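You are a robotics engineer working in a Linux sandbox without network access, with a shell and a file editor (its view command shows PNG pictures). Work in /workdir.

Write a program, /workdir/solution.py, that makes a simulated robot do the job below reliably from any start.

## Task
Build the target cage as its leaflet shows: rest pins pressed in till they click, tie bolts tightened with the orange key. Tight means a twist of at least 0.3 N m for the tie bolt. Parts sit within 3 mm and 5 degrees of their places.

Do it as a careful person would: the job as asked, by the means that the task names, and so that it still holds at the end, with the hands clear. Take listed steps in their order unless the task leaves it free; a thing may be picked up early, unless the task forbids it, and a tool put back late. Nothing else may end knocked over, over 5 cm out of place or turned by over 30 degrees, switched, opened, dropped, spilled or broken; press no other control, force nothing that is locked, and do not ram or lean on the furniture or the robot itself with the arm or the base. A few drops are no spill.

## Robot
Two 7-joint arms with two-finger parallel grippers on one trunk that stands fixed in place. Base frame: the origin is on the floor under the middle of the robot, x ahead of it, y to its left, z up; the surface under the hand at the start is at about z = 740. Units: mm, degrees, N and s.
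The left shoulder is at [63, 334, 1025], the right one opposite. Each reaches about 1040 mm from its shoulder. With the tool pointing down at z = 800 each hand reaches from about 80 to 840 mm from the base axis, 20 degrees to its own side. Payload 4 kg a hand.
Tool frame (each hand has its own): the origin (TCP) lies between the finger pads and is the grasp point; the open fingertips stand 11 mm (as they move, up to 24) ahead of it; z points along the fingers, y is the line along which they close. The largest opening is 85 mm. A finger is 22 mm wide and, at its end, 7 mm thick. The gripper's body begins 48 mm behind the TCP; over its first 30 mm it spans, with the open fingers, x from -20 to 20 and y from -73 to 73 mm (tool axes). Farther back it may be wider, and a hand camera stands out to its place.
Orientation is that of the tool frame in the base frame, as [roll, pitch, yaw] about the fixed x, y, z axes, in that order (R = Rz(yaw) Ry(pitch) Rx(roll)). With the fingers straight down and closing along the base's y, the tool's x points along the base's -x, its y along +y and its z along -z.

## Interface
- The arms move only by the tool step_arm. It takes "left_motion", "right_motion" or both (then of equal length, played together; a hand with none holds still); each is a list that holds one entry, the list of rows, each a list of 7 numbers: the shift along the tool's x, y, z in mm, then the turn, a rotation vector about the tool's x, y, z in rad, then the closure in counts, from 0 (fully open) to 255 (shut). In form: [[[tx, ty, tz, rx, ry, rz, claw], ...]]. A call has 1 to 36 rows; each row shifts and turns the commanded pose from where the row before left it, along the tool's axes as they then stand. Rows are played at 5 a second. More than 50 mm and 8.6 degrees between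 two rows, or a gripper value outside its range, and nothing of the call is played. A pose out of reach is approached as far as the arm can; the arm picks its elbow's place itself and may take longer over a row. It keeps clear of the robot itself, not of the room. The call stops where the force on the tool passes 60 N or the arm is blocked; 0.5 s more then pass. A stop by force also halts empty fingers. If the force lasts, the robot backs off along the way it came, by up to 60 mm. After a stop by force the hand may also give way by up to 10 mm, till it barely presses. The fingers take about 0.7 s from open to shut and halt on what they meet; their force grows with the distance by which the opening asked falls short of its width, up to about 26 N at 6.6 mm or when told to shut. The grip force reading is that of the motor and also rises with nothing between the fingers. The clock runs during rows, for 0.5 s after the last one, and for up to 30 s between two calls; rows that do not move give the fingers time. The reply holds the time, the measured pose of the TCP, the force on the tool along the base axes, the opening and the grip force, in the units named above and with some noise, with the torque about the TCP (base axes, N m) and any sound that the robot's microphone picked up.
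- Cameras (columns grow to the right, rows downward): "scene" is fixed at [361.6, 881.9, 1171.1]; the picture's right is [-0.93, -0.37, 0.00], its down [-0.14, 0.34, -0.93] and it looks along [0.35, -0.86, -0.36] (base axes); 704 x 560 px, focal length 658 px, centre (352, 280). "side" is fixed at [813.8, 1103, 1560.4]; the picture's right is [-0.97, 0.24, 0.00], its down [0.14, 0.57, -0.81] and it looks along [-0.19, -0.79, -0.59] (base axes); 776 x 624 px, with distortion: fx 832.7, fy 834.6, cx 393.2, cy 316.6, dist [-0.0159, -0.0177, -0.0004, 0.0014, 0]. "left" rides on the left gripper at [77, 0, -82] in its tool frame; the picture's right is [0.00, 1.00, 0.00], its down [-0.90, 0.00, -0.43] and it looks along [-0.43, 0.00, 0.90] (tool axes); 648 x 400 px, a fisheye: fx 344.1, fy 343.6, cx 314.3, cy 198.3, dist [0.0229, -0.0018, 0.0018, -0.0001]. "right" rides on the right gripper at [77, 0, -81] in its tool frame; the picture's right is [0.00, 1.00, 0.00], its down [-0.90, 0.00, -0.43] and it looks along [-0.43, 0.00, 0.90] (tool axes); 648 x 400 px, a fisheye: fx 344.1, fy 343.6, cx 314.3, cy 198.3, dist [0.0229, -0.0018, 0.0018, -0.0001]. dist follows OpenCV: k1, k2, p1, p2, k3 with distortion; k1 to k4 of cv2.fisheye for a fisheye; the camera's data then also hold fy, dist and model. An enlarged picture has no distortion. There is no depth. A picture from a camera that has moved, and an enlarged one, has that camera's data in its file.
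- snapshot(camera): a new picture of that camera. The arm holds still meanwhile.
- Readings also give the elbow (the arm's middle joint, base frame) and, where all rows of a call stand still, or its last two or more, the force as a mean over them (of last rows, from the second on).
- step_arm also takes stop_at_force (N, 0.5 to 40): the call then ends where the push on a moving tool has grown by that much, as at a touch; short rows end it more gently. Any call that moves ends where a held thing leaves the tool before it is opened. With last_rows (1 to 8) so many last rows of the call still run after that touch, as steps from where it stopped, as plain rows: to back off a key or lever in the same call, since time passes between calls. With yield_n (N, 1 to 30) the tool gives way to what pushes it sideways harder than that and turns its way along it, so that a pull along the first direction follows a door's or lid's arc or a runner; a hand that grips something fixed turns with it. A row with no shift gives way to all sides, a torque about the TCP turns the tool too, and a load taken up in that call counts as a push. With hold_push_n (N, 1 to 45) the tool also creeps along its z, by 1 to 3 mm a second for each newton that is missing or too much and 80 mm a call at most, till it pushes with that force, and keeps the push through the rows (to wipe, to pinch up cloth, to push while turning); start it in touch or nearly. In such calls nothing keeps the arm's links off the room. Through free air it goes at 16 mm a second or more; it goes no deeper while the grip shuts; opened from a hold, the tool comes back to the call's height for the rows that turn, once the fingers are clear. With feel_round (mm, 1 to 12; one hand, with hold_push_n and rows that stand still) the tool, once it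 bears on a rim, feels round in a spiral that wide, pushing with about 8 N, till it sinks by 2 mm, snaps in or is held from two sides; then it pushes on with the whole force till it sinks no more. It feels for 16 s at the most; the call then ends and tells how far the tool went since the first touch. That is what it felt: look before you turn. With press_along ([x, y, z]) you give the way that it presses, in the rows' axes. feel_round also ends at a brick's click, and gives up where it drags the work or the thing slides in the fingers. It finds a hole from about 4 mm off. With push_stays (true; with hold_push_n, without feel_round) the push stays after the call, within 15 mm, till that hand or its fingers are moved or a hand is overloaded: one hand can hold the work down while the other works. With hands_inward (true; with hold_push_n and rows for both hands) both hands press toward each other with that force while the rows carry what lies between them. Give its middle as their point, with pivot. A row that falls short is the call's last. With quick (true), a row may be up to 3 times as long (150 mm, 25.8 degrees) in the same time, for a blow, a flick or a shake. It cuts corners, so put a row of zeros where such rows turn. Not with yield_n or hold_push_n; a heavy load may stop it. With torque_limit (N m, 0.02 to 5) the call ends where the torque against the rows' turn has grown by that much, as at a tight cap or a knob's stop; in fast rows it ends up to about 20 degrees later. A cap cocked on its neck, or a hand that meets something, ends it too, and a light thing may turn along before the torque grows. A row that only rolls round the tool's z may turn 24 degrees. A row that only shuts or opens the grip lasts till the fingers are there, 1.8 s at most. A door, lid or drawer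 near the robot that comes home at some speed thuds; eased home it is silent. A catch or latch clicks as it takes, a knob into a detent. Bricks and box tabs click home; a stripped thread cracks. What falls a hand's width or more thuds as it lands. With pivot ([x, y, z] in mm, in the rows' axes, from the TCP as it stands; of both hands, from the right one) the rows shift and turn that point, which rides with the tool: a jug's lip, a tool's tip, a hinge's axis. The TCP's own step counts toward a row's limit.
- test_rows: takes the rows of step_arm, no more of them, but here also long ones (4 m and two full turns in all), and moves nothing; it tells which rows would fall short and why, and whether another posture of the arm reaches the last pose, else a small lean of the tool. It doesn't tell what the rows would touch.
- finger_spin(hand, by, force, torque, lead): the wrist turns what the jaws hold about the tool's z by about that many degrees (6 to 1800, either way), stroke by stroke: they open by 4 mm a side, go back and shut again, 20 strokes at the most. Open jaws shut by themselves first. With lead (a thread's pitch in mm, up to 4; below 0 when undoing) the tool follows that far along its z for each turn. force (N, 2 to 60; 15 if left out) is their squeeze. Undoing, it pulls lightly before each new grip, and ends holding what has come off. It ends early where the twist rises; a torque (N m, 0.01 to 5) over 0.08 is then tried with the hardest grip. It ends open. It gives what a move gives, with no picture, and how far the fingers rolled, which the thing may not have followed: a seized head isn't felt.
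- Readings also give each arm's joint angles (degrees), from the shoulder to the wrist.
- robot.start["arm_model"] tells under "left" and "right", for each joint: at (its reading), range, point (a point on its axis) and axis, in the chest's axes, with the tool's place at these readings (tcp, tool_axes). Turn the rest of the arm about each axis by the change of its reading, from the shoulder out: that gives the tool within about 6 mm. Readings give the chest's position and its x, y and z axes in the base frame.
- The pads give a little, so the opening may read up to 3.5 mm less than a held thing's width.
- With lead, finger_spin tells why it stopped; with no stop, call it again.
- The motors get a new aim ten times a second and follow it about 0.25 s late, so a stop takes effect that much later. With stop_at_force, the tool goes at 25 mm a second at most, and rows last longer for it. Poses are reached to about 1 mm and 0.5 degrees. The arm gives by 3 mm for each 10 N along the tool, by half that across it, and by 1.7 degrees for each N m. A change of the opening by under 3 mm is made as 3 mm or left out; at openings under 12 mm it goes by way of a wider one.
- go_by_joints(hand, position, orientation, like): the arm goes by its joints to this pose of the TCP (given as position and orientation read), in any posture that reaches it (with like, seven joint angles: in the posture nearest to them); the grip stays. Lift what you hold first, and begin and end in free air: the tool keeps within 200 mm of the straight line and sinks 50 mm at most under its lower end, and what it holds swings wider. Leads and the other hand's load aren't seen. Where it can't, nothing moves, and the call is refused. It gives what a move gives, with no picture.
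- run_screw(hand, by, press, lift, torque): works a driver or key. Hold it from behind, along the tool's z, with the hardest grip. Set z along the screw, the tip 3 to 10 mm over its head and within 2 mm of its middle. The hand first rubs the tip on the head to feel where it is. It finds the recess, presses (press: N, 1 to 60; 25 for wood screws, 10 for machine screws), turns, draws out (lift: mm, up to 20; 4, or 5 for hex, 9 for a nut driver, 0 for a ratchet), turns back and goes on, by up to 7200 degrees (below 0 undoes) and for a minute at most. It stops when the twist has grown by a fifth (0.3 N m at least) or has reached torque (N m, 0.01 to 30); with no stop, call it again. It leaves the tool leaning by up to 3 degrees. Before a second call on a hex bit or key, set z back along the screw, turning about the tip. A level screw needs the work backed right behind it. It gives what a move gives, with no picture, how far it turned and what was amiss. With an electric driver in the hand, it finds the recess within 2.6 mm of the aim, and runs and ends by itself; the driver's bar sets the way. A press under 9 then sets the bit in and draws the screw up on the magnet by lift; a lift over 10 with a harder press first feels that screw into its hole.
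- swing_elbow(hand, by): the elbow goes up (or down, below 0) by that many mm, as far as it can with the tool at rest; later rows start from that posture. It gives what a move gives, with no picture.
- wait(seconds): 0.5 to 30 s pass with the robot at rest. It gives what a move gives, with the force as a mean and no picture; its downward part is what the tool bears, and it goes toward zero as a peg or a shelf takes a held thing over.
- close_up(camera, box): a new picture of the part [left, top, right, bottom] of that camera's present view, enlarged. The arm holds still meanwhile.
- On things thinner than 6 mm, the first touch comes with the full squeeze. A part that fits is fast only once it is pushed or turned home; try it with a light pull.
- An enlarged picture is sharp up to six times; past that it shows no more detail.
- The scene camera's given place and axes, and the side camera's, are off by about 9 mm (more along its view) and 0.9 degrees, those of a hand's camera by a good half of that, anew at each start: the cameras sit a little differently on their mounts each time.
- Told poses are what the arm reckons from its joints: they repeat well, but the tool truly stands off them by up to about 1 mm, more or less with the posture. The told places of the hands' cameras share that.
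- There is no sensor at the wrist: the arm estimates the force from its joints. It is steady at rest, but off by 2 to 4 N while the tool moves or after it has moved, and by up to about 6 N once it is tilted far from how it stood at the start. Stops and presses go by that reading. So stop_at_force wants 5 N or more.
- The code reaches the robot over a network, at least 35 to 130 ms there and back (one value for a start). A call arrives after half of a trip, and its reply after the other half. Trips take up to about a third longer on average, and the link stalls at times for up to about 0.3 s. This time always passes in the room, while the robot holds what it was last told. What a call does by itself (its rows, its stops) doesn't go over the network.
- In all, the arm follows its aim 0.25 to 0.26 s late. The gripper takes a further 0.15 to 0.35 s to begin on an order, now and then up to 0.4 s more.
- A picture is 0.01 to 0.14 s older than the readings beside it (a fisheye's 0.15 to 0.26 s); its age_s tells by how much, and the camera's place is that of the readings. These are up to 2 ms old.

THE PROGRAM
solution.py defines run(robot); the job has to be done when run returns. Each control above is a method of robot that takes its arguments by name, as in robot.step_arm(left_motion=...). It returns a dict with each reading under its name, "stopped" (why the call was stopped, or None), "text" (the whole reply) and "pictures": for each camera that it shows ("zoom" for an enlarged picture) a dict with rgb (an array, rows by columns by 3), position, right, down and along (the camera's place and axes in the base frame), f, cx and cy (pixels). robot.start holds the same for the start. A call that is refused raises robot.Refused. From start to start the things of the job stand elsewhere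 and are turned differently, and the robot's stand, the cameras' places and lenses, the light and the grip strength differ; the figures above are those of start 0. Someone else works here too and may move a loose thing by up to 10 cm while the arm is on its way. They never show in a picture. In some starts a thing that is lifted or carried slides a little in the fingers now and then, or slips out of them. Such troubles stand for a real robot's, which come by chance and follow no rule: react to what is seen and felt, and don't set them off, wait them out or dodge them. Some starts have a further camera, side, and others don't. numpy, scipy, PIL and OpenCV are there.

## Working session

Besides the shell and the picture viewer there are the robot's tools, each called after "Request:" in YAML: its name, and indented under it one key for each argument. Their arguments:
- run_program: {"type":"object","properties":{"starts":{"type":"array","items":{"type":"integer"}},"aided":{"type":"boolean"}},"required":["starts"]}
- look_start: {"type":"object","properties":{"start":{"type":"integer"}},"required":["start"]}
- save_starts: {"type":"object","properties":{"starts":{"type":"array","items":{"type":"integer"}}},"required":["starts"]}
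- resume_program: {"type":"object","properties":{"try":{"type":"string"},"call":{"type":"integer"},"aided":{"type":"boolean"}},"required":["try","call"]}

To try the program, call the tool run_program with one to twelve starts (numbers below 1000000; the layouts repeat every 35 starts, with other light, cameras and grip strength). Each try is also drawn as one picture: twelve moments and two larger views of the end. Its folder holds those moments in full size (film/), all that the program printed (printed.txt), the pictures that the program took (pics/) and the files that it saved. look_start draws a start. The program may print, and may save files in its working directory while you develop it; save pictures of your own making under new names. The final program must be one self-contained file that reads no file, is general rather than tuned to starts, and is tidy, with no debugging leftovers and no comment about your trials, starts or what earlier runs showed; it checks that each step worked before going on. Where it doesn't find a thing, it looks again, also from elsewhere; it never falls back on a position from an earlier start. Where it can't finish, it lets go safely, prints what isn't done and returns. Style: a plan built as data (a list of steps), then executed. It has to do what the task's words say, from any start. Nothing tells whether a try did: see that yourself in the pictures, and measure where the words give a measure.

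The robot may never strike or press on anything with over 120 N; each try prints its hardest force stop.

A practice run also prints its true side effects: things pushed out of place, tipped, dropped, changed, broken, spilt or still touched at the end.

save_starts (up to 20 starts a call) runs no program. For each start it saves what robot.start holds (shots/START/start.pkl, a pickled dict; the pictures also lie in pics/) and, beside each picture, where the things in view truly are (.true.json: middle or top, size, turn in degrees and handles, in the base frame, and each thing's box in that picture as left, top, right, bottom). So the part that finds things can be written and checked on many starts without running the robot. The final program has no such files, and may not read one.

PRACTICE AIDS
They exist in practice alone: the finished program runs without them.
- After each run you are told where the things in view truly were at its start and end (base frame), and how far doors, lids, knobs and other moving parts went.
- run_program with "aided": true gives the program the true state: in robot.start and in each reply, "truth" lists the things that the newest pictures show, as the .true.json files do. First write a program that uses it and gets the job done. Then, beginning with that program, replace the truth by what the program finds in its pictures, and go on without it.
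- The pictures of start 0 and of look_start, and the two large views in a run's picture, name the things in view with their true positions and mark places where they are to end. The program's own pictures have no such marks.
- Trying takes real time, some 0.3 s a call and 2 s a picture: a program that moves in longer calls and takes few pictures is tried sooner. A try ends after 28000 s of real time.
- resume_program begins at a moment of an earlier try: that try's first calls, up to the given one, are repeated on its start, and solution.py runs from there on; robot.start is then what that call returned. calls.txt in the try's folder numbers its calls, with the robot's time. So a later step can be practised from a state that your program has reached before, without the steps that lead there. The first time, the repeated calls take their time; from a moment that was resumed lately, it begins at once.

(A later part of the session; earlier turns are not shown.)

```bash
cd /workdir && cat src/l_tightening.py dev/hook.py dev/e9.py dev/b.sh
```

```text
# ---------------------------------------------------------------- tightening

KEY_TIP = np.array([0.0, 0.0, -KEY_LENGTH])
KEY_STRAIN = 0.72       # the most at which an arm can still turn the key plumb
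KEY_TURNS = (0, 30, -45)     # from straight ahead, for one try after another
THREAD_PITCH = 1.25
TIGHT, FIRM = 0.36, 0.5     # N m: the least twist that counts, with a margin for the reading, and the twist aimed at
KEY_STIFFNESS, KEY_PLAY = 0.18, 6.0     # N m a degree; degrees


def key_strains(arm, tops):
    """How hard it is for the arm to hold the key plumb on bolt heads at these points."""
    ahead = level(azimuth(tops - arm.shoulder))
    tools = np.zeros((*tops.shape[:-1], 4, 4))
    tools[..., :3, 0], tools[..., :3, 2], tools[..., :3, 3] = ahead, -UP, tops + UP * (KEY_LENGTH + 14)
    return arm.strain(tools)


def rolled(arm, angle):
    """The arm's aim, turned about the shaft of the key that it holds."""
    tip = pose(carry(arm.held, KEY_TIP))
    return arm.aim @ tip @ turn("z", angle) @ inverse(tip)


def sweep(start, goal):
    """The poses through which the plate slides."""
    twist = twist_between(start, goal)
    count = int(max(distance(start, goal) / 5, np.degrees(abs(twist[5])))) + 2
    return np.array([twisted(start, s * twist) for s in np.linspace(0, 1, count)])


def slides(bench, goals, home):
    """The sweeps to those of the goals that the cage can slide to without meeting anything or leaving the table."""
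    plate = bench.the(PLATE)
    relief, border = bench.relief(bench.family(plate)), ConvexHull(np.vstack(bench.ground)[:, :2]).equations
    for goal in goals:
        if (border[:, :2] @ goal[:2, 3] + border[:, 2]).max() < -30:
            poses = sweep(plate.pose, goal)
            points = place_points(poses, PLATE.shape.skin(9.0))
            snug = np.array([min(distance(T, home), distance(T, plate.pose)) < 40 for T in poses])
            heights = np.where(snug[:, None], relief.height(points, 0), relief.height(points, 2))
            if heights[1:].max() < bench.table + 1:
                yield poses


class Fitter(Builder):
    """Tightens the bolts; for that the cage may have to be slid nearer, and back again."""

    def key_takes(self, arm):
        """Ways for the arm to draw the key from the rack with the fingers plumb."""
        key = self.bench.the(KEY)
        places = [(key.holder, key.local)]
        return list(itertools.islice(moves(self.bench, [(arm, 0.0)], key, places, tilts=[0.0]), 4))

    def key_is_home(self):
        return self.bench.the(KEY).holder is self.bench.the(RACK)

    def stow_key(self):
        key, places = self.bench.the(KEY), free_holes(self.bench, KEY)
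        if self.active.load is key:
            return self.put(self.active, places)
        found = self.move_toward(key, places) or self.clear_round(key.pose[None, :3, 3], [key])
        if found is None:
            raise Trouble("there is no way to bring the key to the rack")
        return self.carry_out(*found)

    def hold_for_slide(self, poses):
        """A move that takes the cage by a bar and follows the plate through these poses; None if there is none."""
        steps, options = poses[np.linspace(0, len(poses) - 1, 9).astype(int)] @ inverse(poses[0]), []
        surroundings = self.relief(self.bench.family(self.bench.the(PLATE)))
        for bar in self.bench.all(LONG_BAR) + self.bench.all(SHORT_BAR):
            relief = self.relief([bar])
            for hold, take, _ in ways_to_take(bar.kind, bar.pose):
                room = room_cost(relief, take, hold.grip.width, TAKE_PLAY) + 3 * hold.grip.cost + 2 * (bar.kind is SHORT_BAR)
                if np.isfinite(room) and surroundings.gap(place_points(steps @ take, hand_points(40)), 1).min() > 0:
                    options += [Move(cost + room + posture_costs(arm, steps @ take, 50).max(), arm, bar, hold, take, None,
                                     steps[-1] @ take, hold.grip.width + TAKE_PLAY) for arm, cost in self.arm_costs()]
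        for move in sorted((move for move in options if np.isfinite(move.cost)), key=lambda move: move.cost)[:12]:
            hover, onward = hover_over(move.thing.kind, move.thing.pose, move.take), [*(steps @ move.take), raised(move.put, 50)]
            if not self.is_bad(move) and self.can_reach(move.arm, hover, move.opening, onward):
                return move
        return None

    def slide_cage(self, goals):
        """Slides the cage over the table to the first of the goals that it can."""
        plate = self.bench.the(PLATE)
        for poses in itertools.islice(slides(self.bench, goals, self.home), 0, 40, 4):
            if move := self.hold_for_slide(poses):
                break
        else:
            raise Trouble("there is no way to slide the cage")
        arm, bar, start = move.arm, move.thing, plate.pose
        if DEBUG: DEBUG("slide", arm.name, bar.kind.name, move.hold.grip.point, move.hold.tilt, move.cost, twist_between(start, poses[-1]) * (1, 1, 1, 57.3, 57.3, 57.3))
        if self.grasp(move):
            before, arm.load = arm.tool, None
            if arm.play(list(poses @ inverse(start) @ arm.aim), stop_at_force=PUSH_LIMIT):
                arm.play([arm.aim] * 2)
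            if DEBUG: DEBUG("slid", arm.force, arm.reading["stopped"], twist_between(arm.aim, arm.tool) * (1, 1, 1, 57.3, 57.3, 57.3))
            moved = arm.tool @ inverse(before) @ start
            plate.pose, arm.load = upright((*moved[:2, 3], start[2, 3]), yaw_of(moved)), bar
            self.focus = plate.pose[:3, 3]
            arm.play([arm.tool])
            self.let_go(arm)
            check_fixture(self.bench, plate, [arm.look()])
            self.study(arm, around(bar.kind, bar.pose), plate, None)

    def bring_near(self, bolt, arms):
        """Slides the cage to where one of the arms reaches this bolt, and as many of the other slack ones as may be."""
        plate = self.bench.the(PLATE)
        ways = list(itertools.product(np.arange(0.0, 360, 8), np.arange(15.0, 300, 15), range(-45, 46, 15)))
        goals = np.array([shifted(plate.pose, level(angle) * length) @ turn("z", spin) for angle, length, spin in ways])
        tops = place_points(goals, np.array([other.local[:3, 3] for other in [bolt, *self.bench.all(BOLT)] if not other.tight]))
        strains = np.array([key_strains(arm, tops) for arm in arms]).reshape(len(arms), *tops.shape[:2])
        costs = np.sum(5 * (strains > KEY_STRAIN - 0.1), 2) + 3 * np.minimum(strains, 1).max(2) ** 2
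        costs = np.where(strains[..., 0] < KEY_STRAIN - 0.06, costs, np.inf).min(0, initial=np.inf)
        costs += [length / 80 + abs(spin) / 30 for _, length, spin in ways]
        self.slide_cage(goals[np.argsort(costs)[:np.isfinite(costs).sum()]])

    def cage_is_home(self):
        return not differ(self.bench.the(PLATE).pose, self.home, 20, 8)

    def slide_cage_home(self):
        plate = self.bench.the(PLATE)
        goals = [shifted(self.home, level(angle) * length) for length in (0, 4, 8, 12) for angle in np.arange(0.0, 360, 45)]
        goals += [shifted(T, level(angle) * length) for T in sweep(self.home, plate.pose)[:-8:4]
                  for length in (0, 15, 30) for angle in np.arange(0.0, 360, 45)]
        self.slide_cage(goals)

    def is_tight(self, seat):
        bolt = self.bench.occupant(self.bench.the(PLATE), seat)
        return bolt is not None and bolt.tight

    def tighten(self, seat):
        """One more move toward having the bolt in this seat tight."""
        bolt, key = self.bench.occupant(self.bench.the(PLATE), seat), self.bench.the(KEY)
        top = bolt.pose[None, :3, 3]
        if self.active.load is key and key_strains(self.active, top)[0] < KEY_STRAIN:
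            return self.turn_key(self.active, bolt)
        if not self.key_is_home():
            return self.stow_key()
        takes = {arm: ways for arm in self.usable if (ways := self.key_takes(arm))}
        slack = np.array([other.pose[:3, 3] for other in self.bench.all(BOLT) if not other.tight])
        for arm in sorted(takes, key=lambda arm: np.minimum(key_strains(arm, slack), 2).sum()):
            if key_strains(arm, top)[0] < KEY_STRAIN - 0.02:
                self.call_on(arm)
                if arm.is_wound:
                    self.unwind(arm)
                if move := next(filter(self.can_do, takes[arm]), None):
                    return self.take(move)
        return self.bring_near(bolt, list(takes))

    def set_key(self, arm, bolt):
        """Brings the key's tip just over the bolt's head. False if the key sits askew in the fingers."""
        def over(top, height):
            tool = tool_pose((0, 0, 0), azimuth(top - arm.shoulder) + KEY_TURNS[bolt.misses % len(KEY_TURNS)])
            return shifted(tool, top + UP * height - carry(tool @ arm.held, KEY_TIP))

        if arm.is_flipped:
            self.unwind(arm)
        self.focus = bolt.pose[:3, 3]
        sight = over(self.focus, 14)
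        if distance(sight, arm.aim) < 25:
            arm.rise(max(0.0, sight[2, 3] - arm.aim[2, 3]))
            arm.glide(between(arm.aim, sight, 45, 8, arm.heading(arm.aim, present=True), arm.heading(sight)))
        else:
            self.go(arm, sight)
        points = np.vstack([around(KEY, arm.tool @ arm.held), self.focus + 20 * level(np.arange(0.0, 360, 45))])
        views, seen = self.study(arm, points, bolt.holder, bolt)
        fit = fit_shape(BOLT.shape, seen @ bolt.local, views[:1], spread(1.5, 0.7, 0.5, 5), 3.0, self.bench.screens([bolt]))
        if DEBUG: DEBUG("bolt", fit.merit, fit.count, fit.pose[:3, 3] - (seen @ bolt.local)[:3, 3], "tip", carry(arm.held, KEY_TIP), off_plumb(arm.held))
        if np.linalg.norm(carry(arm.held, KEY_TIP)[:2]) > 4 or off_plumb(arm.held) > 4:
            return False
        arm.glide(between(arm.aim, over((fit.pose if fit.merit > 0.3 else seen @ bolt.local)[:3, 3], 6)))
        return True

    def try_bolt(self, arm):
        """With the key in the bolt's head: turns on in small steps, as far as the grip allows; gives the twist borne."""
        arm.creep(raised(arm.aim, -10), TOUCH)
        opening, twists = arm.opening, [0.0] * 4
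        for _ in range(25):
            arm.play([rolled(arm, 2.0)])
            twists.append(arm.twist)
            if DEBUG: DEBUG("roll", arm.twist, arm.opening - opening, arm.force, twist_between(arm.aim, arm.tool)[[2, 5]] * (1, 57.3), arm.reading[arm.name + "_joint angles"][6], arm.reading["stopped"] or "", arm.heard)
            if np.mean(twists[-2:]) > FIRM or arm.opening > opening + 1.5 or arm.reading["stopped"]:
                borne = np.mean(twists[-2:])
                break
        else:
            borne = np.mean(twists[-5:])
        wound_up = max(borne, twists[-1], 0) / KEY_STIFFNESS + 2.6 * max(arm.opening - opening - 0.3, 0)
        arm.play([rolled(arm, -share * (wound_up + KEY_PLAY / 2)) for share in (0.5, 1.0)])
        return borne

    def draw_key(self, arm, bolt):
        """Out of the bolt's head, rocking it so that it can't bind; a look then shows whether the cage has stayed down."""
        start = arm.aim
        for middle in (0, -2.5, 2.5):
            arm.glide([raised(rolled(arm, middle + 2 * (-1) ** (k // 2)), 0.5 * k + 0.1 * max(k - 10, 0) ** 2) for k in range(18)])
            with contextlib.suppress(Trouble):
                return self.study(arm, around(KEY, arm.tool @ arm.held), bolt.holder, bolt)
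            arm.creep(start, TOUCH)
        raise Trouble("the key does not come out of the bolt")

    def turn_key(self, arm, bolt):
        if not self.set_key(arm, bolt):
            return self.stow_key()
        reply = arm.take_reading(self.robot.run_screw(hand=arm.name, by=1500, press=10, lift=5, torque=0.45), 1.0)
        if DEBUG: DEBUG("screw", reply["text"].replace("\n", " | "))
        if not arm.holds():
            raise Trouble("the key has left the fingers")
        sunk = reply.get("turned", 0) / 360 * THREAD_PITCH
        bolt.local = raised(bolt.local, -min(sunk, bolt.local[2, 3] - BOLT_SEATS[0][2, 3] + BOLT_TRAVEL))
        if reply["stopped"] and "no recess" not in reply["stopped"]:
            bolt.tight = self.try_bolt(arm) > TIGHT
            return self.draw_key(arm, bolt)
        arm.rise(12, 4)
        bolt.misses += bool(reply["stopped"])
        if reply["stopped"] and bolt.misses % len(KEY_TURNS) == 0:
            raise Trouble("the key does not find the bolt's recess")

import pickle as _pk, time as _tm, io as _io
_T0=_tm.time()
def _f(a,n=1): return np.round(np.asarray(a,float),n).tolist()
_LOG=open('log.txt','w') if 'OFFLINE' not in globals() else None
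_ST=dict(calls=0,t=0,views=[])
def say(*a,loud=False):
    s=f'[{_tm.time()-_T0:4.0f}|{_tm.process_time():4.0f}|t{_ST["t"]:.0f}|c{_ST["calls"]}|v{len(_ST["views"])-1}] '+' '.join(str(x) for x in a)
    if _LOG: _LOG.write(s+'\n'); _LOG.flush()
    if loud or not _LOG: print(s,flush=True)
_B=[]
def _dbg(k,*a):
    if k=='seat':
        arm,c,T,d=a; say('seat',arm.name,_f(c[:3,3]),_f(np.degrees(twist_between(np.eye(4),c)[3:]),2),'plate',_f(T[:3,3]),_f(yaw_of(T)),_f(lean(T),2),'off',_f(arm.offset),_f(d))
    elif k=='sight': a[0].merit<.9 and say('sight %.2f'%a[0].merit,a[0].count,_f(a[0].pose[:3,3]))
    elif k=='step': _ST['b']=None; _B[:]=[a[1]]; dump(a[1],f'ck{_ST["calls"]}.pkl'); say('STEP',a[0])
    elif k=='ck': dump(_B[0],f'ck{_ST["calls"]}.pkl'); say('CK')
    elif k=='check' and a[2]>.7: pass
    elif k=='trouble':
        say('TROUBLE',a[0]); _B.append(1)
        _ST['troubles']=_ST.get('troubles',0)+1
        if _ST['troubles']>MAXT: raise Trouble('dev stop')
    elif isinstance(k,str):
        if len(a)>2 and isinstance(a[-2],Shape):
            sh,T=a[-2:]; a=a[:-2]; n=len(_ST['views'])-1
            if k!='holder': _ST.setdefault('fits',[]).append((n-(k=='inspect' and _ST.get('two',0)==n),k,a[0],T))
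            else: _ST['two']=n; _ST.setdefault('fits',[]).append((n,k,(a[0],[(x.name,l) for x,l in _B[0].bench.contents(_B[0].bench.the(_KINDS[a[0]]))]),T))
            c=carry(T,(sh.hull.max(0)+sh.hull.min(0))/2 if k!='holder' else (0,0,-7)); tr=[t for t in _ST.get('truth',[]) if np.linalg.norm(t['centre']-c)<25]
            if tr:
                t=min(tr,key=lambda t:np.linalg.norm(t['centre']-c)); a=(*a,'| err',_f(c-t['centre']),t['yaw'],t['tilt'])
        say(k,*[_f(x,2) if isinstance(x,(np.ndarray,float,np.floating)) else x for x in a])
DEBUG=_dbg
_look=Arm.look
def look(self,points=None):
    v=_look(self,points); _ST['views'].append((self.name,v.pose,v.screens[0][1],self.opening,_ST['calls'])); return v
Arm.look=look
_review=review
def review(bench,views,outward,thorough):
    _review(bench,views,outward,thorough); say('review',len(views),thorough,{k.name:bench.missing(k) for k in (RACK,LEAFLET,STAND,*PARTS) if bench.missing(k)})
_KINDS={k.name:k for k in (PLATE,RACK,STAND,TRAY,LEAFLET,UNSEEN,*PARTS)}
class _Spy:
    def __init__(s,r): s._r=r; s.start=r.start; s.Refused=r.Refused
    def __getattr__(s,n):
        f=getattr(s._r,n)
        def g(*a,**k):
            _ST['calls']+=1; r=f(*a,**k); _ST['t']=r.get('t',_ST['t'])
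            if r.get('truth'): _ST['truth']=r['truth']['things'] if isinstance(r['truth'],dict) else r['truth']
            if r.get('heard') or (r.get('stopped') and 'stop_at_force' not in k): say('  !',n,r.get('heard'),r.get('stopped'))
            if n=='test_rows' and 'every row is in reach' not in r['text']: say('  test_rows:',r['text'][:130].replace('\n',' | '))
            return r
        return g
class _P(_pk.Pickler):
    def persistent_id(s,o):
        if isinstance(o,Kind): return ('kind',o.name)
        if isinstance(o,_Spy): return ('robot',)
        if isinstance(o,View): return ('view',{k:v for k,v in o.__dict__.items() if k in('pose','focal','centre','lens','size')})
        if isinstance(o,Thing) : return ('thing',id(o),o.__dict__) if id(o) not in s.seen and not s.seen.add(id(o)) else ('thing',id(o),None)
        if isinstance(o,(Arm,Bench)): return ('obj',type(o).__name__,id(o),o.__dict__ if id(o) not in s.seen and not s.seen.add(id(o)) else None)
def dump(b,name):
    for a in b.arms: a.reading={k:v for k,v in a.reading.items() if k!='pictures'}
    with open(name,'wb') as f: p=_P(f); p.seen=set(); p.dump(({k:v for k,v in b.__dict__.items() if k not in('efforts','seats')},_ST))
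def restore(name,robot,cls):
    objs={}
    class U(_pk.Unpickler):
        def persistent_load(s,i):
            if i[0]=='kind': return _KINDS[i[1]]
            if i[0]=='robot': return robot
            if i[0]=='view': v=View.__new__(View); v.__dict__.update(i[1]); v.screens=[]; return v
            c,k,d=(Thing,i[1],i[2]) if i[0]=='thing' else (globals()[i[1]],i[2],i[3])
            o=objs.setdefault(k,c.__new__(c))
            if d is not None: o.__dict__.update(d)
            return o
    d,st=U(open(name,'rb')).load(); b=cls.__new__(cls); b.__dict__.update(d); b.efforts={}; b.__dict__.pop('seats',0); _ST.update(st); return b
def run(robot):
    robot=_Spy(robot)
    b=restore(RESUME,robot,Fitter) if RESUME else Fitter(robot)
    if RESUME: _ST['troubles']=0
    try:
        if not RESUME: b.survey()
        execute(b,make_plan(b))
        b.withdraw()
    except Trouble as t: say('GIVE UP',t,loud=True)
    finally: dump(b,'bench.pkl'); say('end',loud=True)
RESUME=None
MAXT=6
#!/bin/bash
cd /workdir; cat src/*.py dev/hook.py dev/$1.py > solution.py
if [ -n "$2" ]; then sed -i "s#^RESUME=None#RESUME='/workdir/runs/$2'#" solution.py; fi
python3 -c "
OFFLINE=1
exec(open('solution.py').read())"; python3 -m pyflakes solution.py 2>/dev/null | head
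```

```bash
cd /workdir && cat src/c_vision.py src/g_search.py
```

```text
# ---------------------------------------------------------------- pictures, and fitting shapes to them

def told_pose(picture):
    u, _, v = np.linalg.svd(np.array([picture["right"], picture["down"], picture["along"]]).T)
    return pose(picture["position"], u @ v)


class View:
    """A picture, the pose of its camera (axes: right, down, along) and the (shape, pose) pairs that block its sight."""

    def __init__(self, picture, camera=None, screens=()):
        self.pose = told_pose(picture) if camera is None else camera
        self.screens = list(screens)
        self.focal = np.array([picture["f"], picture.get("fy", picture["f"])])
        self.centre = np.array([picture["cx"], picture["cy"]])
        self.lens = picture["dist"] if picture.get("model") == "fisheye" else None
        self.size = np.array(picture["rgb"].shape[1::-1])
        red, green, blue = cv2.split(cv2.GaussianBlur(picture["rgb"].astype(np.float32), (0, 0), 0.7))
        self.channels = [(red + green + blue) / 3, 200 * (red - blue) / (red + blue + 40)]

    def cues(self):
        """From 0 to 1 in each pixel: how much darker, and how much warmer in colour, it is than its surroundings."""
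        window = np.ones((int(0.2 * self.focal[0]),) * 2, np.uint8)
        grey, warm = self.channels
        ground = cv2.blur(cv2.morphologyEx(grey, cv2.MORPH_CLOSE, window), (9, 9))
        return [np.clip((0.75 - grey / (ground + 1)) / 0.25, 0, 1), np.clip((warm - np.median(warm) - 20) / 40, 0, 1)]

    def silhouettes(self):
        return [150 - 50 * self.cues[GREY], 50 * self.cues[WARM]]

    def open_pixels(self, screens=()):
        """1 where none of the screens is in the picture."""
        mask = np.ones(self.size[::-1], np.float32)
        for shape, T in self.screens + list(screens):
            for corners in shape.corners:
                points = carry(T, corners)
                if (carry(inverse(self.pose), points)[:, 2] > 5).all():
                    outline = cv2.convexHull(self.project(points).round().astype(np.int32))
                    cv2.fillConvexPoly(mask, outline, 0.0)
        return cv2.erode(mask, np.ones((5, 5), np.uint8))

    @property
    def eye(self):
        return self.pose[:3, 3]

    def project(self, points):
        q = carry(inverse(self.pose), points)
        if self.lens is None:
            return self.centre + self.focal * q[..., :2] / np.maximum(q[..., 2:], 1e-3)
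        angle = np.arctan2(np.linalg.norm(q[..., :2], axis=-1), q[..., 2])
        bent = angle * np.polyval(np.r_[self.lens[::-1], 1], angle ** 2)
        return self.centre + self.focal * unit(q[..., :2]) * bent[..., None]

    def rays(self, pixels):
        flat = (np.asarray(pixels, float) - self.centre) / self.focal
        if self.lens is None:
            return unit(np.concatenate([flat, np.ones_like(flat[..., :1])], -1)) @ self.pose[:3, :3].T
        angle = bent = np.linalg.norm(flat, axis=-1, keepdims=True)
        for _ in range(5):
            angle = bent / np.polyval(np.r_[self.lens[::-1], 1], angle ** 2)
        return np.concatenate([unit(flat) * np.sin(angle), np.cos(angle)], -1) @ self.pose[:3, :3].T

    def on_level(self, pixels, z):
        rays = self.rays(pixels)
        return self.eye + rays * (z - self.eye[2]) / np.minimum(rays[..., 2:], -1e-3)

    def inside(self, pixels, margin=0.0):
        return np.all((pixels >= margin) & (pixels <= self.size - 1 - margin), -1)


def sample(image, pixels):
    pixels = np.asarray(pixels, np.float32)
    flat = pixels.reshape(-1, 2)
    padded = np.pad(flat, ((0, -len(flat) % 1024), (0, 0))).reshape(-1, 1024, 2)
    values = cv2.remap(image, padded, None, cv2.INTER_LINEAR, borderMode=cv2.BORDER_REPLICATE)
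    return values.reshape(-1, *image.shape[2:])[:len(flat)].reshape(pixels.shape[:-1] + image.shape[2:])


def passes_near(shape, T, eye, points, margin):
    """For each solid and each point: whether the line of sight comes within margin of the ball around the solid."""
    lengths, middles = np.linalg.norm(points - eye, axis=1), carry(T, shape.middles) - eye
    ahead = middles @ ((points - eye) / lengths[:, None]).T
    nearest = np.clip(ahead, 0, lengths)
    return np.sum(middles ** 2, 1)[:, None] - 2 * ahead * nearest + nearest ** 2 < (shape.radii[:, None] + margin) ** 2


def hidden(shape, T, eye, points, margin):
    """Which points the shape, grown by margin, hides from the eye; a solid that houses the eye hides nothing."""
    result = np.zeros(len(points), bool)
    start, steps = carry(inverse(T), eye), (points - eye) @ T[:3, :3]
    lengths = np.linalg.norm(steps, axis=1)
    for planes, near in zip(shape.solids, passes_near(shape, T, eye, points, 3)):
        near = np.flatnonzero(near & ~result)
        depth = margin - planes[:, 3] - planes[:, :3] @ start
        if len(near) and depth.min() < 0:
            rate = steps[near] @ planes[:, :3].T
            cut = depth / np.where(np.abs(rate) < 1e-9, 1e-9, rate)
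            enter = np.where(rate < -1e-9, cut, 0).max(1)
            leave = np.where(rate < -1e-9, 1, cut).min(1)
            result[near] = enter < np.minimum(leave, 1 - max(margin, 0) * 3 / lengths[near])
    return result


def visible_edges(shape, T, view, screens):
    """Indices of the shape's edge points that the view should show."""
    sight = unit(carry(inverse(T), view.eye) - shape.point)
    facing_1, facing_2 = np.sum(sight * shape.face_1, 1), np.sum(sight * shape.face_2, 1)
    grazing = np.clip(1.5 * distance(view.pose, T) / view.focal[0], 0.12, 0.25)
    shown = np.where(shape.outline_only, facing_1 * facing_2 < 0, np.maximum(facing_1, facing_2) > grazing)
    index = np.flatnonzero(shown & (np.abs(np.sum(sight * shape.tangent, 1)) < np.cos(np.radians(shape.end_on))))
    points = carry(T, shape.point[index])
    keep = view.inside(view.project(points), 4)
    index, points = index[keep], points[keep]
    covered = hidden(shape, T, view.eye, points + 1.5 * unit(view.eye - points), -0.12)
    for other, place in screens:
        covered |= hidden(other, place, view.eye, points, 0.5)
    return index[~covered]


INDEPENDENT_POINTS = 40


@dataclass
class Matches:
    """Edge points found in a picture: each has to lie in a plane through the camera."""
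    index: np.ndarray
    normal: np.ndarray
    found: np.ndarray
    eye: np.ndarray
    pixel: float


def match_edges(shape, T, view, index, reach, rough=False):
    points = carry(T, shape.point[index])
    pixels = view.project(points)
    along = unit(view.project(points + 0.1 * shape.tangent[index] @ T[:3, :3].T) - pixels)
    across = along[:, ::-1] * [1, -1]
    outward = view.project(points + 0.1 * shape.outward[index] @ T[:3, :3].T) - pixels
    across *= np.where(np.sum(across * outward, 1) < 0, -1, 1)[:, None]
    pixel = float(np.median(np.linalg.norm(points - view.eye, axis=1)) / view.focal[0])
    width = int(np.ceil(reach / pixel)) + 1
    offsets = np.arange(-width - 2, width + 3)
    grid = pixels[:, None, None] + offsets[:, None, None] * across[:, None, None] + \
        np.array([-1.0, 0, 1])[:, None] * along[:, None, None]
    warm = shape.channel[index][:, None] == WARM
    images = view.silhouettes if rough else view.channels
    profile = np.where(warm, *(sample(images[c], grid).mean(2) for c in (WARM, GREY)))
    slope = (profile[:, 2:] - profile[:, :-2]) / 2
    tone = shape.tone[index][:, None]
    slope = np.where(tone == EITHER, np.abs(slope), slope * tone)
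    peak = slope[:, 1:-1]
    contrast = peak / np.where(warm, 150, profile[:, 2:-2] + 50)
    valid = (peak >= slope[:, :-2]) & (peak > slope[:, 2:]) & (contrast > 0.022)
    merit = valid * np.sqrt(np.clip(contrast, 0, 0.25)) * np.exp(-0.7 * (offsets[2:-2] / width) ** 2)
    best, rows = merit.argmax(1), np.arange(len(index))
    before, at, after = (slope[rows, best + k] for k in range(3))
    offset = offsets[2:-2][best] + 0.5 * (before - after) / np.minimum(before - 2 * at + after, -1e-6)
    spot = pixels + across * np.clip(offset, -width - 1, width + 1)[:, None]
    normal = unit(np.cross(view.rays(spot), view.rays(spot + along)))
    normal *= np.sign(np.sum(normal * (view.rays(spot + across) - view.rays(spot)), 1))[:, None]
    return Matches(index, normal, merit[rows, best] > 0, view.eye, pixel)


def misfit(shape, T, matches):
    """The edge points' distances from their planes, and how these change with a twist of T."""
    points = carry(T, shape.point[matches.index])
    rates = np.c_[matches.normal, np.cross(points - T[:3, 3], matches.normal)]
    return np.sum(matches.normal * (points - matches.eye), 1), rates


@dataclass
class Fit:
    pose: np.ndarray
    support: float = 0.0
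    mark_support: float = 0.0
    count: int = 0      # edge points that were found
    shown: int = 0      # those that should be
    information: np.ndarray = field(default_factory=lambda: np.zeros((6, 6)))

    @property
    def merit(self):
        """From 0 to 1: how well the pictures bear the pose out."""
        return (2 * self.support + self.mark_support) / 3 * min(1.0, self.count / 40)

    def weight(self):
        """By which to rank fits to the same pictures."""
        return self.merit * self.count


def known_to(shifts, turns, axes=np.eye(3)):
    """The information matrix of a pose that is known to these mm along, and degrees about, the given axes."""
    frame = np.kron(np.eye(2), axes)
    return frame @ np.diag(1 / np.r_[shifts, np.radians(turns)] ** 2) @ frame.T


def spread(side, height, tilt, spin):
    return known_to((side, side, height), (tilt, tilt, spin))


def fit_shape(shape, guess, views, prior, reach, screens=(), rough=False):
    """Moves the shape till its edges lie on the pictures' edges; prior ties it to the guess.

    A rough fit heeds only the outline of what is dark or warm, and so finds its way from farther off.
    """
    T, result = guess, Fit(guess)
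    finest = max(3.0 if rough else shape.play, 1.2 * np.mean([np.linalg.norm(v.eye - T[:3, 3]) / v.focal[0] for v in views]))
    rounds = max(1, int(np.ceil(np.log(max(reach / finest, 1)) / np.log(1.6))))
    outline = carry(T, shape.point[::max(1, len(shape.point) // 80)])
    blocking = [[body for body in [*screens, *view.screens] if passes_near(*body, view.eye, outline, 15).any()] for view in views]
    for width in np.r_[[reach] * (1 + rough), np.geomspace(max(reach, finest), finest, rounds + 1)]:
        indices = [visible_edges(shape, T, view, bodies) for view, bodies in zip(views, blocking)]
        if rough:
            indices = [index[shape.outline_only[index] * shape.tone[index] != 0] for index in indices]
        found = [match_edges(shape, T, view, index, width, rough) for view, index in zip(views, indices) if len(index) > 5]
        if not found:
            return Fit(guess)
        for _ in range(3):
            errors, rates = (np.concatenate(a) for a in zip(*(misfit(shape, T, m) for m in found)))
            weights = np.concatenate([m.found * np.where(shape.tone[m.index] == EITHER, 0.4, 1.0) for m in found])
            weights = weights / (1 + (errors / (0.4 * width)) ** 2) ** 2 / max(width, finest) ** 2
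            weights *= min(1.0, INDEPENDENT_POINTS * len(found) / len(weights))
            information = rates.T @ (rates * weights[:, None])
            pull = rates.T @ (errors * weights) + prior @ twist_between(guess, T)
            T = twisted(T, -np.linalg.solve(information + prior, pull))
        good = np.concatenate([m.found for m in found]) & (np.abs(errors) < finest)
        marks = np.concatenate([shape.group[m.index] >= MARKS for m in found])
        mark_support = good[marks].mean() if marks.sum() > 8 else good.mean()
        result = Fit(T, good.mean(), mark_support, int(good.sum()), len(good), information)
    return result


def fit_apart(shape, guess, views, prior, reach, screens):
    """As fit_shape, but view by view, since no two views agree to a hair; the results are then joined."""
    fits = [fit_shape(shape, guess, [view], prior, reach, screens) for view in views]
    doubt, information, pull = np.linalg.inv(spread(0.8, 0.8, 0.5, 0.5)), np.zeros((6, 6)), np.zeros(6)
    for fit in fits:
        trust = np.linalg.inv(np.eye(6) + fit.information @ doubt) * fit.merit ** 2
        information += trust @ fit.information
        pull += trust @ (fit.information + prior) @ twist_between(guess, fit.pose)
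    supports = np.average([(fit.support, fit.mark_support) for fit in fits], 0, [fit.shown + 1e-6 for fit in fits])
    counts = np.sum([(fit.count, fit.shown) for fit in fits], 0)
    return Fit(twisted(guess, np.linalg.solve(information + prior, pull)), *supports, *counts)


def seat_camera(sightings, mounting):
    """From (view, fit) pairs of one level thing, and the information on the camera's mounting that there is so far:

    the camera's true pose in its supposed frame, the new information, the thing's pose, and how ill each pair agrees.
    """
    thing = first = sightings[-1][1].pose
    correction, prior = np.zeros(6), spread(30, 30, 0.3, 10)
    for _ in range(3):
        normal, discords = np.zeros((12, 12)), []
        normal[:6, :6], normal[6:, 6:] = prior, mounting
        pull = np.r_[prior @ twist_between(thing, aligned(first, UP)), -mounting @ correction]
        for view, fit in sightings:
            camera = view.pose @ twisted(np.eye(4), correction)
            seen = camera @ inverse(view.pose) @ fit.pose
            axes, lever, error = camera[:3, :3], seen[:3, 3] - camera[:3, 3], twist_between(thing, seen)
            rates = np.c_[np.eye(6), -np.block([[axes, np.cross(axes.T, lever).T], [np.zeros((3, 3)), axes]])]
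            doubt = np.linalg.inv(fit.information + spread(50, 50, 9, 9)) + np.linalg.inv(spread(0.4, 0.4, 0.1, 0.1))
            normal += rates.T @ np.linalg.solve(doubt, rates)
            pull += rates.T @ np.linalg.solve(doubt, error)
            discords.append(np.sqrt(error @ np.linalg.solve(doubt, error)))
        step = np.linalg.solve(normal, pull)
        thing, correction = twisted(thing, step[:6]), correction + step[6:]
    return twisted(np.eye(4), correction), np.linalg.inv(np.linalg.inv(normal)[6:, 6:]), thing, discords


class Chart:
    """The bench from above, put together from several views: what is dark or warm at each height."""

    def __init__(self, views, frame, halves, screens=(), cell=2.5):
        """It reaches by halves along the x and y of frame."""
        steps = np.meshgrid(*(np.arange(-half, half + 1, cell) for half in halves), [0.0])
        self.cell, self.yaw, self.grid = cell, yaw_of(frame), carry(frame, np.concatenate(steps, -1))[..., :2]
        self.views = [(view, view.open_pixels(screens)) for view in views]
        self.layers = {}

    def layer(self, channel, z):
        """The cue where nearly all the views that show a spot agree on it."""
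        if (channel, z) not in self.layers:
            size = self.grid.shape[:2]
            points = np.dstack([self.grid, np.full(size, z)])[::4, ::4]
            spots = np.moveaxis(np.indices(size)[::-1], 0, -1).astype(np.float32) / 4
            total, weights = np.zeros((2, *size), np.float32)
            for view, mask in self.views:
                coarse = np.dstack([view.project(points), 1e5 / np.sum((points - view.eye) ** 2, -1)]).astype(np.float32)
                fine = cv2.remap(coarse, spots, None, cv2.INTER_LINEAR, borderMode=cv2.BORDER_REPLICATE)
                cue, seen = (cv2.remap(image, fine[..., 0], fine[..., 1], cv2.INTER_LINEAR) for image in (view.cues[channel], mask))
                weight = seen * (1.3 - cue) * fine[..., 2]
                total, weights = total + weight * cue, weights + weight
            self.layers[channel, z] = total / np.maximum(weights, 1e-9)
        return self.layers[channel, z]

    def pattern(self, signs):
        """For level cuts through the (channel, shape, pose) signs: weights for a cue's mean inside less that just outside."""
        half = int(max(np.linalg.norm(carry(T, sign.hull)[:, :2], axis=1).max() for _, sign, T in signs) / self.cell) + 5
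        spots = np.moveaxis(np.mgrid[-half:half + 1, -half:half + 1][::-1], 0, -1) * self.cell
        cuts = {}
        for channel, sign, T in signs:
            heights = carry(T, sign.hull)[:, 2]
            for z in np.linspace(heights.min(), heights.max(), 2 * int(np.clip(np.ptp(heights) / 14, 1, 3)) + 1)[1::2]:
                points = carry(inverse(T), np.dstack([spots, np.full(spots.shape[:2], z)]))
                inside = np.any([(points @ planes[:, :3].T + planes[:, 3]).max(-1) < 0 for planes in sign.solids], 0)
                cuts[channel, 2 * round(z / 2)] = inside | cuts.get((channel, 2 * round(z / 2)), False)
        for (channel, z), inside in cuts.items():
            if inside.any():
                weights = inside / inside.sum()
                for axis, way in itertools.product((0, 1), (1, -1)):
                    beside = (np.roll(inside, 2 * way, axis) | np.roll(inside, 3 * way, axis)) & ~(inside | np.roll(inside, way, axis))
                    weights = weights - beside / beside.sum() / 4
                yield channel, z, weights.astype(np.float32)

    def peaks(self, signs, yaws, count):
        """The best (score, shift and turn on the bench) for signs that are given as they stand over the origin."""
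        pattern = list(self.pattern(signs))
        best = np.full(self.grid.shape[:2], -1.0, np.float32)
        best_yaw = np.zeros_like(best)
        for yaw in yaws:
            score = 0
            for channel, z, weights in pattern:
                turning = cv2.getRotationMatrix2D((len(weights) // 2,) * 2, float(self.yaw - yaw), 1)
                score += cv2.filter2D(self.layer(channel, z), -1, cv2.warpAffine(weights, turning, weights.shape)) / len(pattern)
            best_yaw[score > best] = yaw
            best = np.maximum(best, score)
        found = []
        for _ in range(count):
            row, column = np.unravel_index(best.argmax(), best.shape)
            found.append((float(best[row, column]), upright((*self.grid[row, column], 0), best_yaw[row, column])))
            cv2.circle(best, (int(column), int(row)), 6, -1.0, -1)
        return found


# ---------------------------------------------------------------- finding things in pictures

SURE = 0.66
WORK_AREA = (330, 480)


def middle_of(kind, T):
    return carry(T, kind.shape.hull.mean(0))


def lowest(kind, T):
    return carry(T, kind.shape.hull)[:, 2].min()


def tipped(kind, T, angles):
    """T tipped by the angles, lengthwise and sideways; a post also with each of its turns."""
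    frame = upright(carry(T, kind.signs[0][1].hull.mean(0)), azimuth(T[:3, 2 if off_plumb(T) > 30 else 0]))
    return [frame @ tip @ inverse(frame) @ T @ double for axis in "xy" for tip in turns(axis, angles)
            for double in (kind.doubles if kind is POST and axis == "y" else [np.eye(4)])]


def best_views(views, kind, T, screens):
    """The views that show the thing, the clearest first."""
    points = carry(T, kind.shape.point[::max(1, len(kind.shape.point) // 30)]) + UP
    clearness = []
    for view in views:
        shown = view.inside(view.project(points), 5)
        for body in [*screens, *view.screens] if shown.any() else ():
            shown &= ~hidden(*body, view.eye, points, 0)
        clearness.append((shown.mean() > 0.3) * shown.mean() ** 2 * view.focal[0] / np.linalg.norm(points[0] - view.eye))
    return [views[k] for k in np.argsort(clearness)[::-1] if clearness[k]]


def recognise(kind, guesses, views, screens, prior, reach, shape=None):
    """The best fit from any of the guesses: tried on two views, finished on three."""
    views, shape = best_views(views, kind, guesses[0], screens)[:3], shape or kind.shape
    if not views:
        return Fit(guesses[0])
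    fits = [fit_apart(shape, guess, views[:2], prior, reach, screens) for guess in guesses]
    most = max(fit.count for fit in fits) + 1
    best = max(fits, key=lambda fit: fit.merit + 0.4 * fit.count / most)
    return best if best.merit < 0.5 or len(views) < 2 else fit_apart(shape, best.pose, views, prior, 2.5, screens)


def make_out(bench, kind, guess, views, thorough):
    """The fit of a part that is about a finger's width from the guess, and may be turned or lean."""
    screens = bench.screens()
    clear = best_views(views, kind, guess, screens)[:4]
    sights = np.array([view.eye - guess[:3, 3] for view in clear])
    if not clear or angle_between(sights, sights[0]).max() < 12:
        return Fit(guess)

    def refined(T):
        return recognise(kind, [T @ double for double in kind.doubles], clear, screens, spread(3, 3, 5, 10), 3.0)

    rough = fit_shape(kind.shape, guess, clear, spread(8, 5, 10, 20), 10.0, screens, rough=True)
    fit = refined(rough.pose) if rough.support > 0.5 else Fit(guess)
    if thorough and fit.merit < SURE:
        starts = [shifted(guess, 10 * level(angle)) for angle in np.arange(0.0, 360, 60)]
        starts += tipped(kind, guess, (-22, 22))
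        near = max((fit_shape(kind.shape, T, clear[:2], spread(8, 4, 12, 15), 8.0, screens) for T in starts), key=Fit.weight)
        fit = refined(near.pose) if near.support > 0.4 else fit
    if (0.42 if thorough else SURE) < fit.merit < 0.8:
        starts = tipped(kind, fit.pose, (-24, -12, 0, 12, 24))
        starts += [raised(T, bench.table - lowest(kind, T)) for T in starts]
        near = max((fit_shape(kind.shape, T, clear[:2], spread(5, 4, 8, 10), 4.0, screens) for T in starts), key=Fit.weight)
        fit = max(fit, refined(near.pose), key=lambda fit: fit.merit)
    return fit


def assembly(kind, contents):
    """One shape for a thing and the (kind, pose) pairs that sit in it."""
    shape = Shape(play=0.9).add(kind.shape, np.eye(4))
    for other, local in contents:
        shape.add(other.shape, local)
    return shape.done()


def find_fixture(bench, kind, views, frame, halves, yaws, contents=(), slack=1.0):
    """Where a thing that lies flat on the table is; None if the views don't show it. slack widens all doubts."""
    base = pose((0, 0, bench.table - kind.shape.hull[:, 2].min()))
    signs = [(channel, sign, base @ local) for k, local in [(kind, np.eye(4)), *contents] for channel, sign in k.signs]
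    screens = bench.screens(without=bench.family(bench.the(kind)))
    chart = Chart(views, frame, halves, [body for body in screens if body[0] is not LEAFLET.shape], 3.0)
    prior = spread(8, 2 * slack, 0.3 * slack, 5)
    for _, T in chart.peaks(signs, yaws, 3):
        guesses = [T @ base @ turn("z", angle) for angle in (0, -3, 3)]
        guesses += [shifted(T @ base, unit((T @ base)[:3, 3] - views[0].eye) * far * slack)
                    for far in (-4, -2, 2, 4) if slack > 1]
        fit = recognise(kind, guesses, views, screens, prior, 6.0, assembly(kind, contents))
        if fit.merit > 0.6:
            return upright((*fit.pose[:2, 3], (fit.pose if slack > 1 else base)[2, 3]), yaw_of(fit.pose))
    return None


def find_tray(bench, views):
    """Adds the tray, if the views show it beside the stand."""
    guesses = [bench.the(STAND).pose @ half @ TRAY_BESIDE_STAND for half in turns("z", (0, 180))]
    fits = [recognise(TRAY, [guess], views, bench.screens(), spread(8, 0.3, 0.1, 3), 8.0) for guess in guesses]
    fit = max(fits, key=Fit.weight)
    if DEBUG: DEBUG("tray", fit.merit, fit.count, fit.pose[:3, 3])
    if fit.merit > 0.5:
        bench.add(TRAY, upright((*fit.pose[:2, 3], bench.table), yaw_of(fit.pose)))


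def overlaps(kind, T, things):
    """Whether the core of a part at T lies inside one of the things."""
    core = carry(T, 0.6 * kind.shape.corners[0] + 0.4 * kind.shape.middles[0])
    core = np.vstack([core, core.mean(0)])
    return any(np.mean((carry(inverse(thing.pose), core) @ planes[:, :3].T + planes[:, 3]).max(1) < 0) > 0.2
               for thing in things for planes in thing.kind.shape.solids)


def find_parts(bench, kind, views, frame, halves, thorough, shunned):
    """Adds parts of this kind that the views show and the bench lacks; thorough also tries odd places and attitudes."""
    chart = Chart(views, frame, halves, [thing.body for thing in bench.parts() + list(shunned)])
    bars = {round(thing.pose[2, 3] + BAR_HEIGHT / 2 - bench.table) for thing in bench.cage() if thing.kind is LONG_BAR}
    levels = (0, PLATE_THICKNESS, RACK_THICKNESS, *bars) if thorough else (0,)
    trials = [(attitude, z) for attitude in kind.attitudes for z in levels]
    trials += [(attitude, 0) for attitude in kind.odd_attitudes if thorough]
    candidates = []
    for attitude, z in trials:
        rest = kind.resting(attitude, bench.table + z)
        radius = max(np.linalg.norm(carry(rest, sign.hull)[:, :2], axis=1).max() for _, sign in kind.signs)
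        yaws = np.arange(0, 360 if lean(attitude) % 90 or kind is BOLT else 180, 400 / radius)
        signs = [(channel, sign, rest) for channel, sign in kind.signs]
        candidates += [(score, T @ rest) for score, T in chart.peaks(signs, yaws, 10 + 2 * bench.missing(kind))]
    failures = 0
    for score, T in sorted(candidates, key=lambda candidate: -candidate[0]):
        if not bench.missing(kind) or score < 0.15 or failures > 40:
            break
        if overlaps(kind, T, bench.parts() + bench.all(LEAFLET)):
            continue
        fit = make_out(bench, kind, T, views, thorough)
        if DEBUG: DEBUG(kind, score, T, fit)
        sunk = bench.table - lowest(kind, fit.pose)
        if fit.merit > SURE and sunk < 4 and not overlaps(kind, fit.pose, bench.things):
            bench.add(kind, raised(standing(fit.pose), sunk * (sunk > -3)))
        else:
            failures += 1


def find_in_holes(bench, holder, views):
    """Adds the missing parts that sit in the holder."""
    for kind, local in holder.kind.holes:
        T = holder.pose @ local
        if bench.missing(kind) and not overlaps(kind, T, bench.parts()):
            guesses = [T @ turn("z", angle) for angle in (range(0, 180, 30) if kind in (POST, KEY) else [0])]
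            fit = recognise(kind, guesses, views, bench.screens(), spread(2, 1.5, 2, 15), 3.0)
            if DEBUG: DEBUG(kind, 0, T, fit)
            if fit.merit > SURE - (0.05 if holder.kind is PLATE else 0.15) and distance(fit.pose, T) < 8 and abs(fit.pose[2, 3] - T[2, 3]) < 4.5:
                found = raised(fit.pose, (T - fit.pose)[2, 3] * (holder.kind is not PLATE))
                bench.add(kind, local if kind is PIN else inverse(holder.pose) @ found, holder)


def standing(T):
    """T made plumb, if it nearly is."""
    return aligned(T, UP * np.sign(T[2, 2])) if off_plumb(T) < 5 else T


def rests_on(upper, lower):
    """Whether one part of the cage is stacked over the other."""
    low, high = (carry(thing.local, thing.kind.shape.hull) for thing in (lower, upper))
    return high[:, 2].max() > low[:, 2].max() + 5 and np.all(low.min(0)[:2] < high.max(0)[:2]) and \
        np.all(high.min(0)[:2] < low.max(0)[:2])


def check_fixture(bench, thing, views):
    """Follows a fixture that was moved; False if the views should show it and don't."""
    kind, contents = thing.kind, bench.contents(thing)
    screens = bench.screens(without=bench.family(thing))
    if len(best_views(views, kind, thing.pose, screens)) < min(2, len(views)):
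        return True
    fit = recognise(kind, [thing.pose], views, screens, spread(3, 1, 0.2, 2), 4.0, assembly(kind, contents))
    found = upright((*fit.pose[:2, 3], thing.pose[2, 3]), yaw_of(fit.pose))
    if fit.merit < 0.6:
        found = find_fixture(bench, kind, views, thing.pose, (280, 280), yaw_of(thing.pose) + np.arange(-45, 46, 3), contents)
    if found is not None:
        thing.pose = found
    return found is not None


def review(bench, views, frame, thorough):
    """Brings the bench up to date with the views: follows what was moved, forgets what is gone, adds what is missing."""
    for kind, heading in ((PLATE, 0), (RACK, 0), (LEAFLET, -90), (STAND, 0)):
        if bench.the(kind):
            check_fixture(bench, bench.the(kind), views)
            continue
        yaws = yaw_of(frame) + heading + (np.arange(-180, 180, 3) if thorough else np.arange(-42, 43, 3))
        T = find_fixture(bench, kind, views, frame, WORK_AREA, yaws, kind.holes if kind is RACK else ())
        if T is not None:
            bench.add(kind, T)
    if bench.the(STAND) and not bench.the(TRAY):
        find_tray(bench, views)
    confirmed = []
    for thing in sorted(bench.parts(), key=lambda thing: -thing.pose[2, 3]):
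        screens = bench.screens([thing])
        covered = thing.seated and (thing.kind is PIN or any(rests_on(other, thing) for other in confirmed))
        if not covered and len(best_views(views, thing.kind, thing.pose, screens)) > 1:
            fit = recognise(thing.kind, [thing.pose], views, screens, spread(2, 1.5, 2, 8), 3.0)
            if DEBUG: DEBUG("check", thing.kind.name, thing.pose[:3, 3], fit.merit, distance(fit.pose, thing.pose))
            if fit.merit < SURE - 0.12 or distance(fit.pose, thing.pose) > 5:
                bench.things.remove(thing)
                continue
        confirmed += [thing] * thing.seated
    for holder in bench.all(RACK) + bench.all(STAND) + bench.all(PLATE):
        find_in_holes(bench, holder, views)
    dark = bench.all(RACK) + bench.all(TRAY)
    for kind, (care, shunned) in itertools.product(PARTS, [(False, dark), (True, dark), (True, [])][:3 if thorough else 1]):
        if bench.missing(kind):
            find_parts(bench, kind, views, frame, WORK_AREA, care, shunned)
```

```bash
cd /workdir && ls runs | tail -30 && cat dev/t45.py dev/lg.sh dev/ed.py dev/t42.py dev/t12.py dev/rep.py
```

```text
021_start1
021_start12
021_start24
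021_start3
021_start33
021_start7
021_start9
022_start1
023_start35
023_start36
023_start37
023_start38
023_start44
023_start52
023_start59
023_start63
023_start68
023_start69
024_start10
024_start11
024_start13
024_start14
024_start16
024_start19
024_start21
024_start22
024_start23
024_start26
024_start4
024_start8
from t31 import *
def last(d):
    m=restore(glob.glob(f'/workdir/runs/{d}')[0]+'/bench.pkl',MockRobot(),Mock); m.loud,m.n,m.slides,m.costs,m.bad_takes=2,0,[],[],[]; rep.DEBUG=None
    for a in m.arms: a.load=None; a.mock_width=20; a.play([a.rest],85); a.held=np.eye(4)
    return m
def why(m,th):
    b=m.bench; ways=ways_to_take(th.kind,th.pose); rel=b.relief([th]); takes=np.array([w[1] for w in ways]).reshape(-1,4,4); room=np.array([room_cost(rel,w[1],w[0].grip.width,NARROW_PLAY) for w in ways])
    print(th.kind.name,th.pose[:3,3].round(),'lean %.0f az %.0f'%(lean(th.pose),azimuth(th.pose[:3,2])),th.holder and th.holder.kind.name,'ways',len(ways)); print('  room',rng(takes,ways,np.isfinite(room)))
    for a in m.usable: print('  ',a.name,rng(takes,ways,np.isfinite(posture_costs(a,takes,45))))
if __name__=='__main__':
    ims=[]
    for d,kind in (('023_start35',KEY),('023_start37',BOLT)):
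        m=last(d); ims.append(plan_view(m,sc=.9))
        for th in m.bench.all(kind):
            if th.holder is None or kind is KEY: why(m,th)
    mont(ims,'/workdir/v/a.png',2,1)
#!/bin/bash
# lg.sh RUN from to  (robot seconds)
cut -c1-230 runs/$1/log.txt | grep -v test_rows | sed 's/^\[ *[0-9]*| *[0-9]*|/[/; s/, / /g; s/leaflet step //' | awk -v a=${2:-0} -v b=${3:-99999} '{t=substr($1,3)+0; if(t>=a&&t<=b)print}'
def sub(f,a,b,n=1):
    f='/workdir/src/'+f.removesuffix('.py')+'.py' if '/' not in f else f
    s=open(f).read(); assert s.count(a)>=1,(f,a); open(f,'w').write(s.replace(a,b) if n==0 else s.replace(a,b,n))
def cut(f,a,b,new):
    f='/workdir/src/'+f.removesuffix('.py')+'.py' if '/' not in f else f
    s=open(f).read(); i=s.index(a); j=s.index(b,i) if b else len(s); open(f,'w').write(s[:i]+new+s[j:])
# crops of the views round a point:  RUN x y z [n]
from rep import *
r=Run(sys.argv[1]); p=np.array([float(a) for a in sys.argv[2:5]]); ims=[]
half=float(sys.argv[6]) if len(sys.argv)>6 else 60
k0=int(sys.argv[7]) if len(sys.argv)>7 else 0
for k in range(k0,len(r.views)):
    if r.files[k] is None: continue
    v=r.view(k)
    if v.lens is None: continue
    px=v.project(p[None])[0]
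    if not v.inside(px[None],15)[0] or hidden(*v.screens[0],v.eye,p[None],0)[0]: continue
    h=int(half*v.focal[0]/np.linalg.norm(p-v.eye))
    im=np.ascontiguousarray(v.rgb[...,::-1]); im=cv2.copyMakeBorder(im,h,h,h,h,0)
    x,y=px.astype(int); c=cv2.resize(im[y:y+2*h,x:x+2*h],(300,300),interpolation=cv2.INTER_CUBIC)
    cv2.putText(c,'%d %.0f'%(k,np.linalg.norm(p-v.eye)),(5,20),0,.6,(255,0,255),2); ims.append((np.linalg.norm(p-v.eye),c))
ims=[c for _,c in sorted(ims,key=lambda a:a[0])[:int(sys.argv[5])]]
mont(ims,'/workdir/v/a.png',min(5,len(ims)),1)
from rep import *
r=Run(sys.argv[1]); ks=[int(k) for k in sys.argv[2].split(',')]
r.show(ks,int(sys.argv[3]) if len(sys.argv)>3 else 2,float(sys.argv[4]) if len(sys.argv)>4 else 1,things=False)
from tools import *
import lay
OFFLINE=1
load(globals(),'zz'); exec(open('/workdir/dev/hook.py').read())
import json,types,time
from PIL import Image
def pic(f):
    d=json.load(open(f[:-4]+'.json')); d['rgb']=np.array(Image.open(f).convert('RGB')); return d
class Run:
    def __init__(s,d,name='bench.pkl'):
        s.d=sorted(glob.glob(f'/workdir/runs/{d}'+('' if 'start' in d else '*')))[0]; s.n=int(s.d.split('start')[1])
        s.L=restore(s.d+'/'+name,None,Fitter); s.b=s.L.bench; s.arms={a.name:a for a in s.L.arms}
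        st=[f for f in (s.d+'/bench.pkl',) if os.path.exists(f)]
        if st and name!='bench.pkl': restore(st[0],None,Lookout)
        s.views=list(_ST['views'])
        fs=[f for f in sorted(glob.glob(s.d+'/pics/*.png'),key=lambda f:int(os.path.basename(f).split('_')[0])) if not os.path.basename(f).startswith('000')]
        s.files=[None]*(len(s.views)-len(fs))+fs
    def view(s,k):
        name,cam,tool,op,c=s.views[k]; p=pic(s.files[k]); v=View(p,cam,[(hand_shape(round(op)),tool)]); v.rgb=p['rgb']; v.tool=tool; v.arm=s.arms[name]; return v
    def show(s,ks,cols=2,scale=1,out='/workdir/v/a.png',more=(),things=True):
        ims=[]
        for k in ks:
            v=s.view(k); im=np.ascontiguousarray(v.rgb[...,::-1])
            for t in s.b.things*things:
                if t.kind is not UNSEEN: im=overlay(v,[t.body],s.b.screens([t]),im=im)
            if more: im=overlay(v,more,im=im)
            cv2.putText(im,str(k),(5,25),0,.8,(255,0,255),2); ims.append(im)
        mont(ims,out,cols,scale)
    def table(s):
        for t in s.b.things: print('%-10s'%t.kind.name,t.pose[:3,3].round(1),'yaw %.0f lean %.0f'%(yaw_of(t.pose),lean(t.pose)),t.holder.kind.name if t.holder else '')
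```

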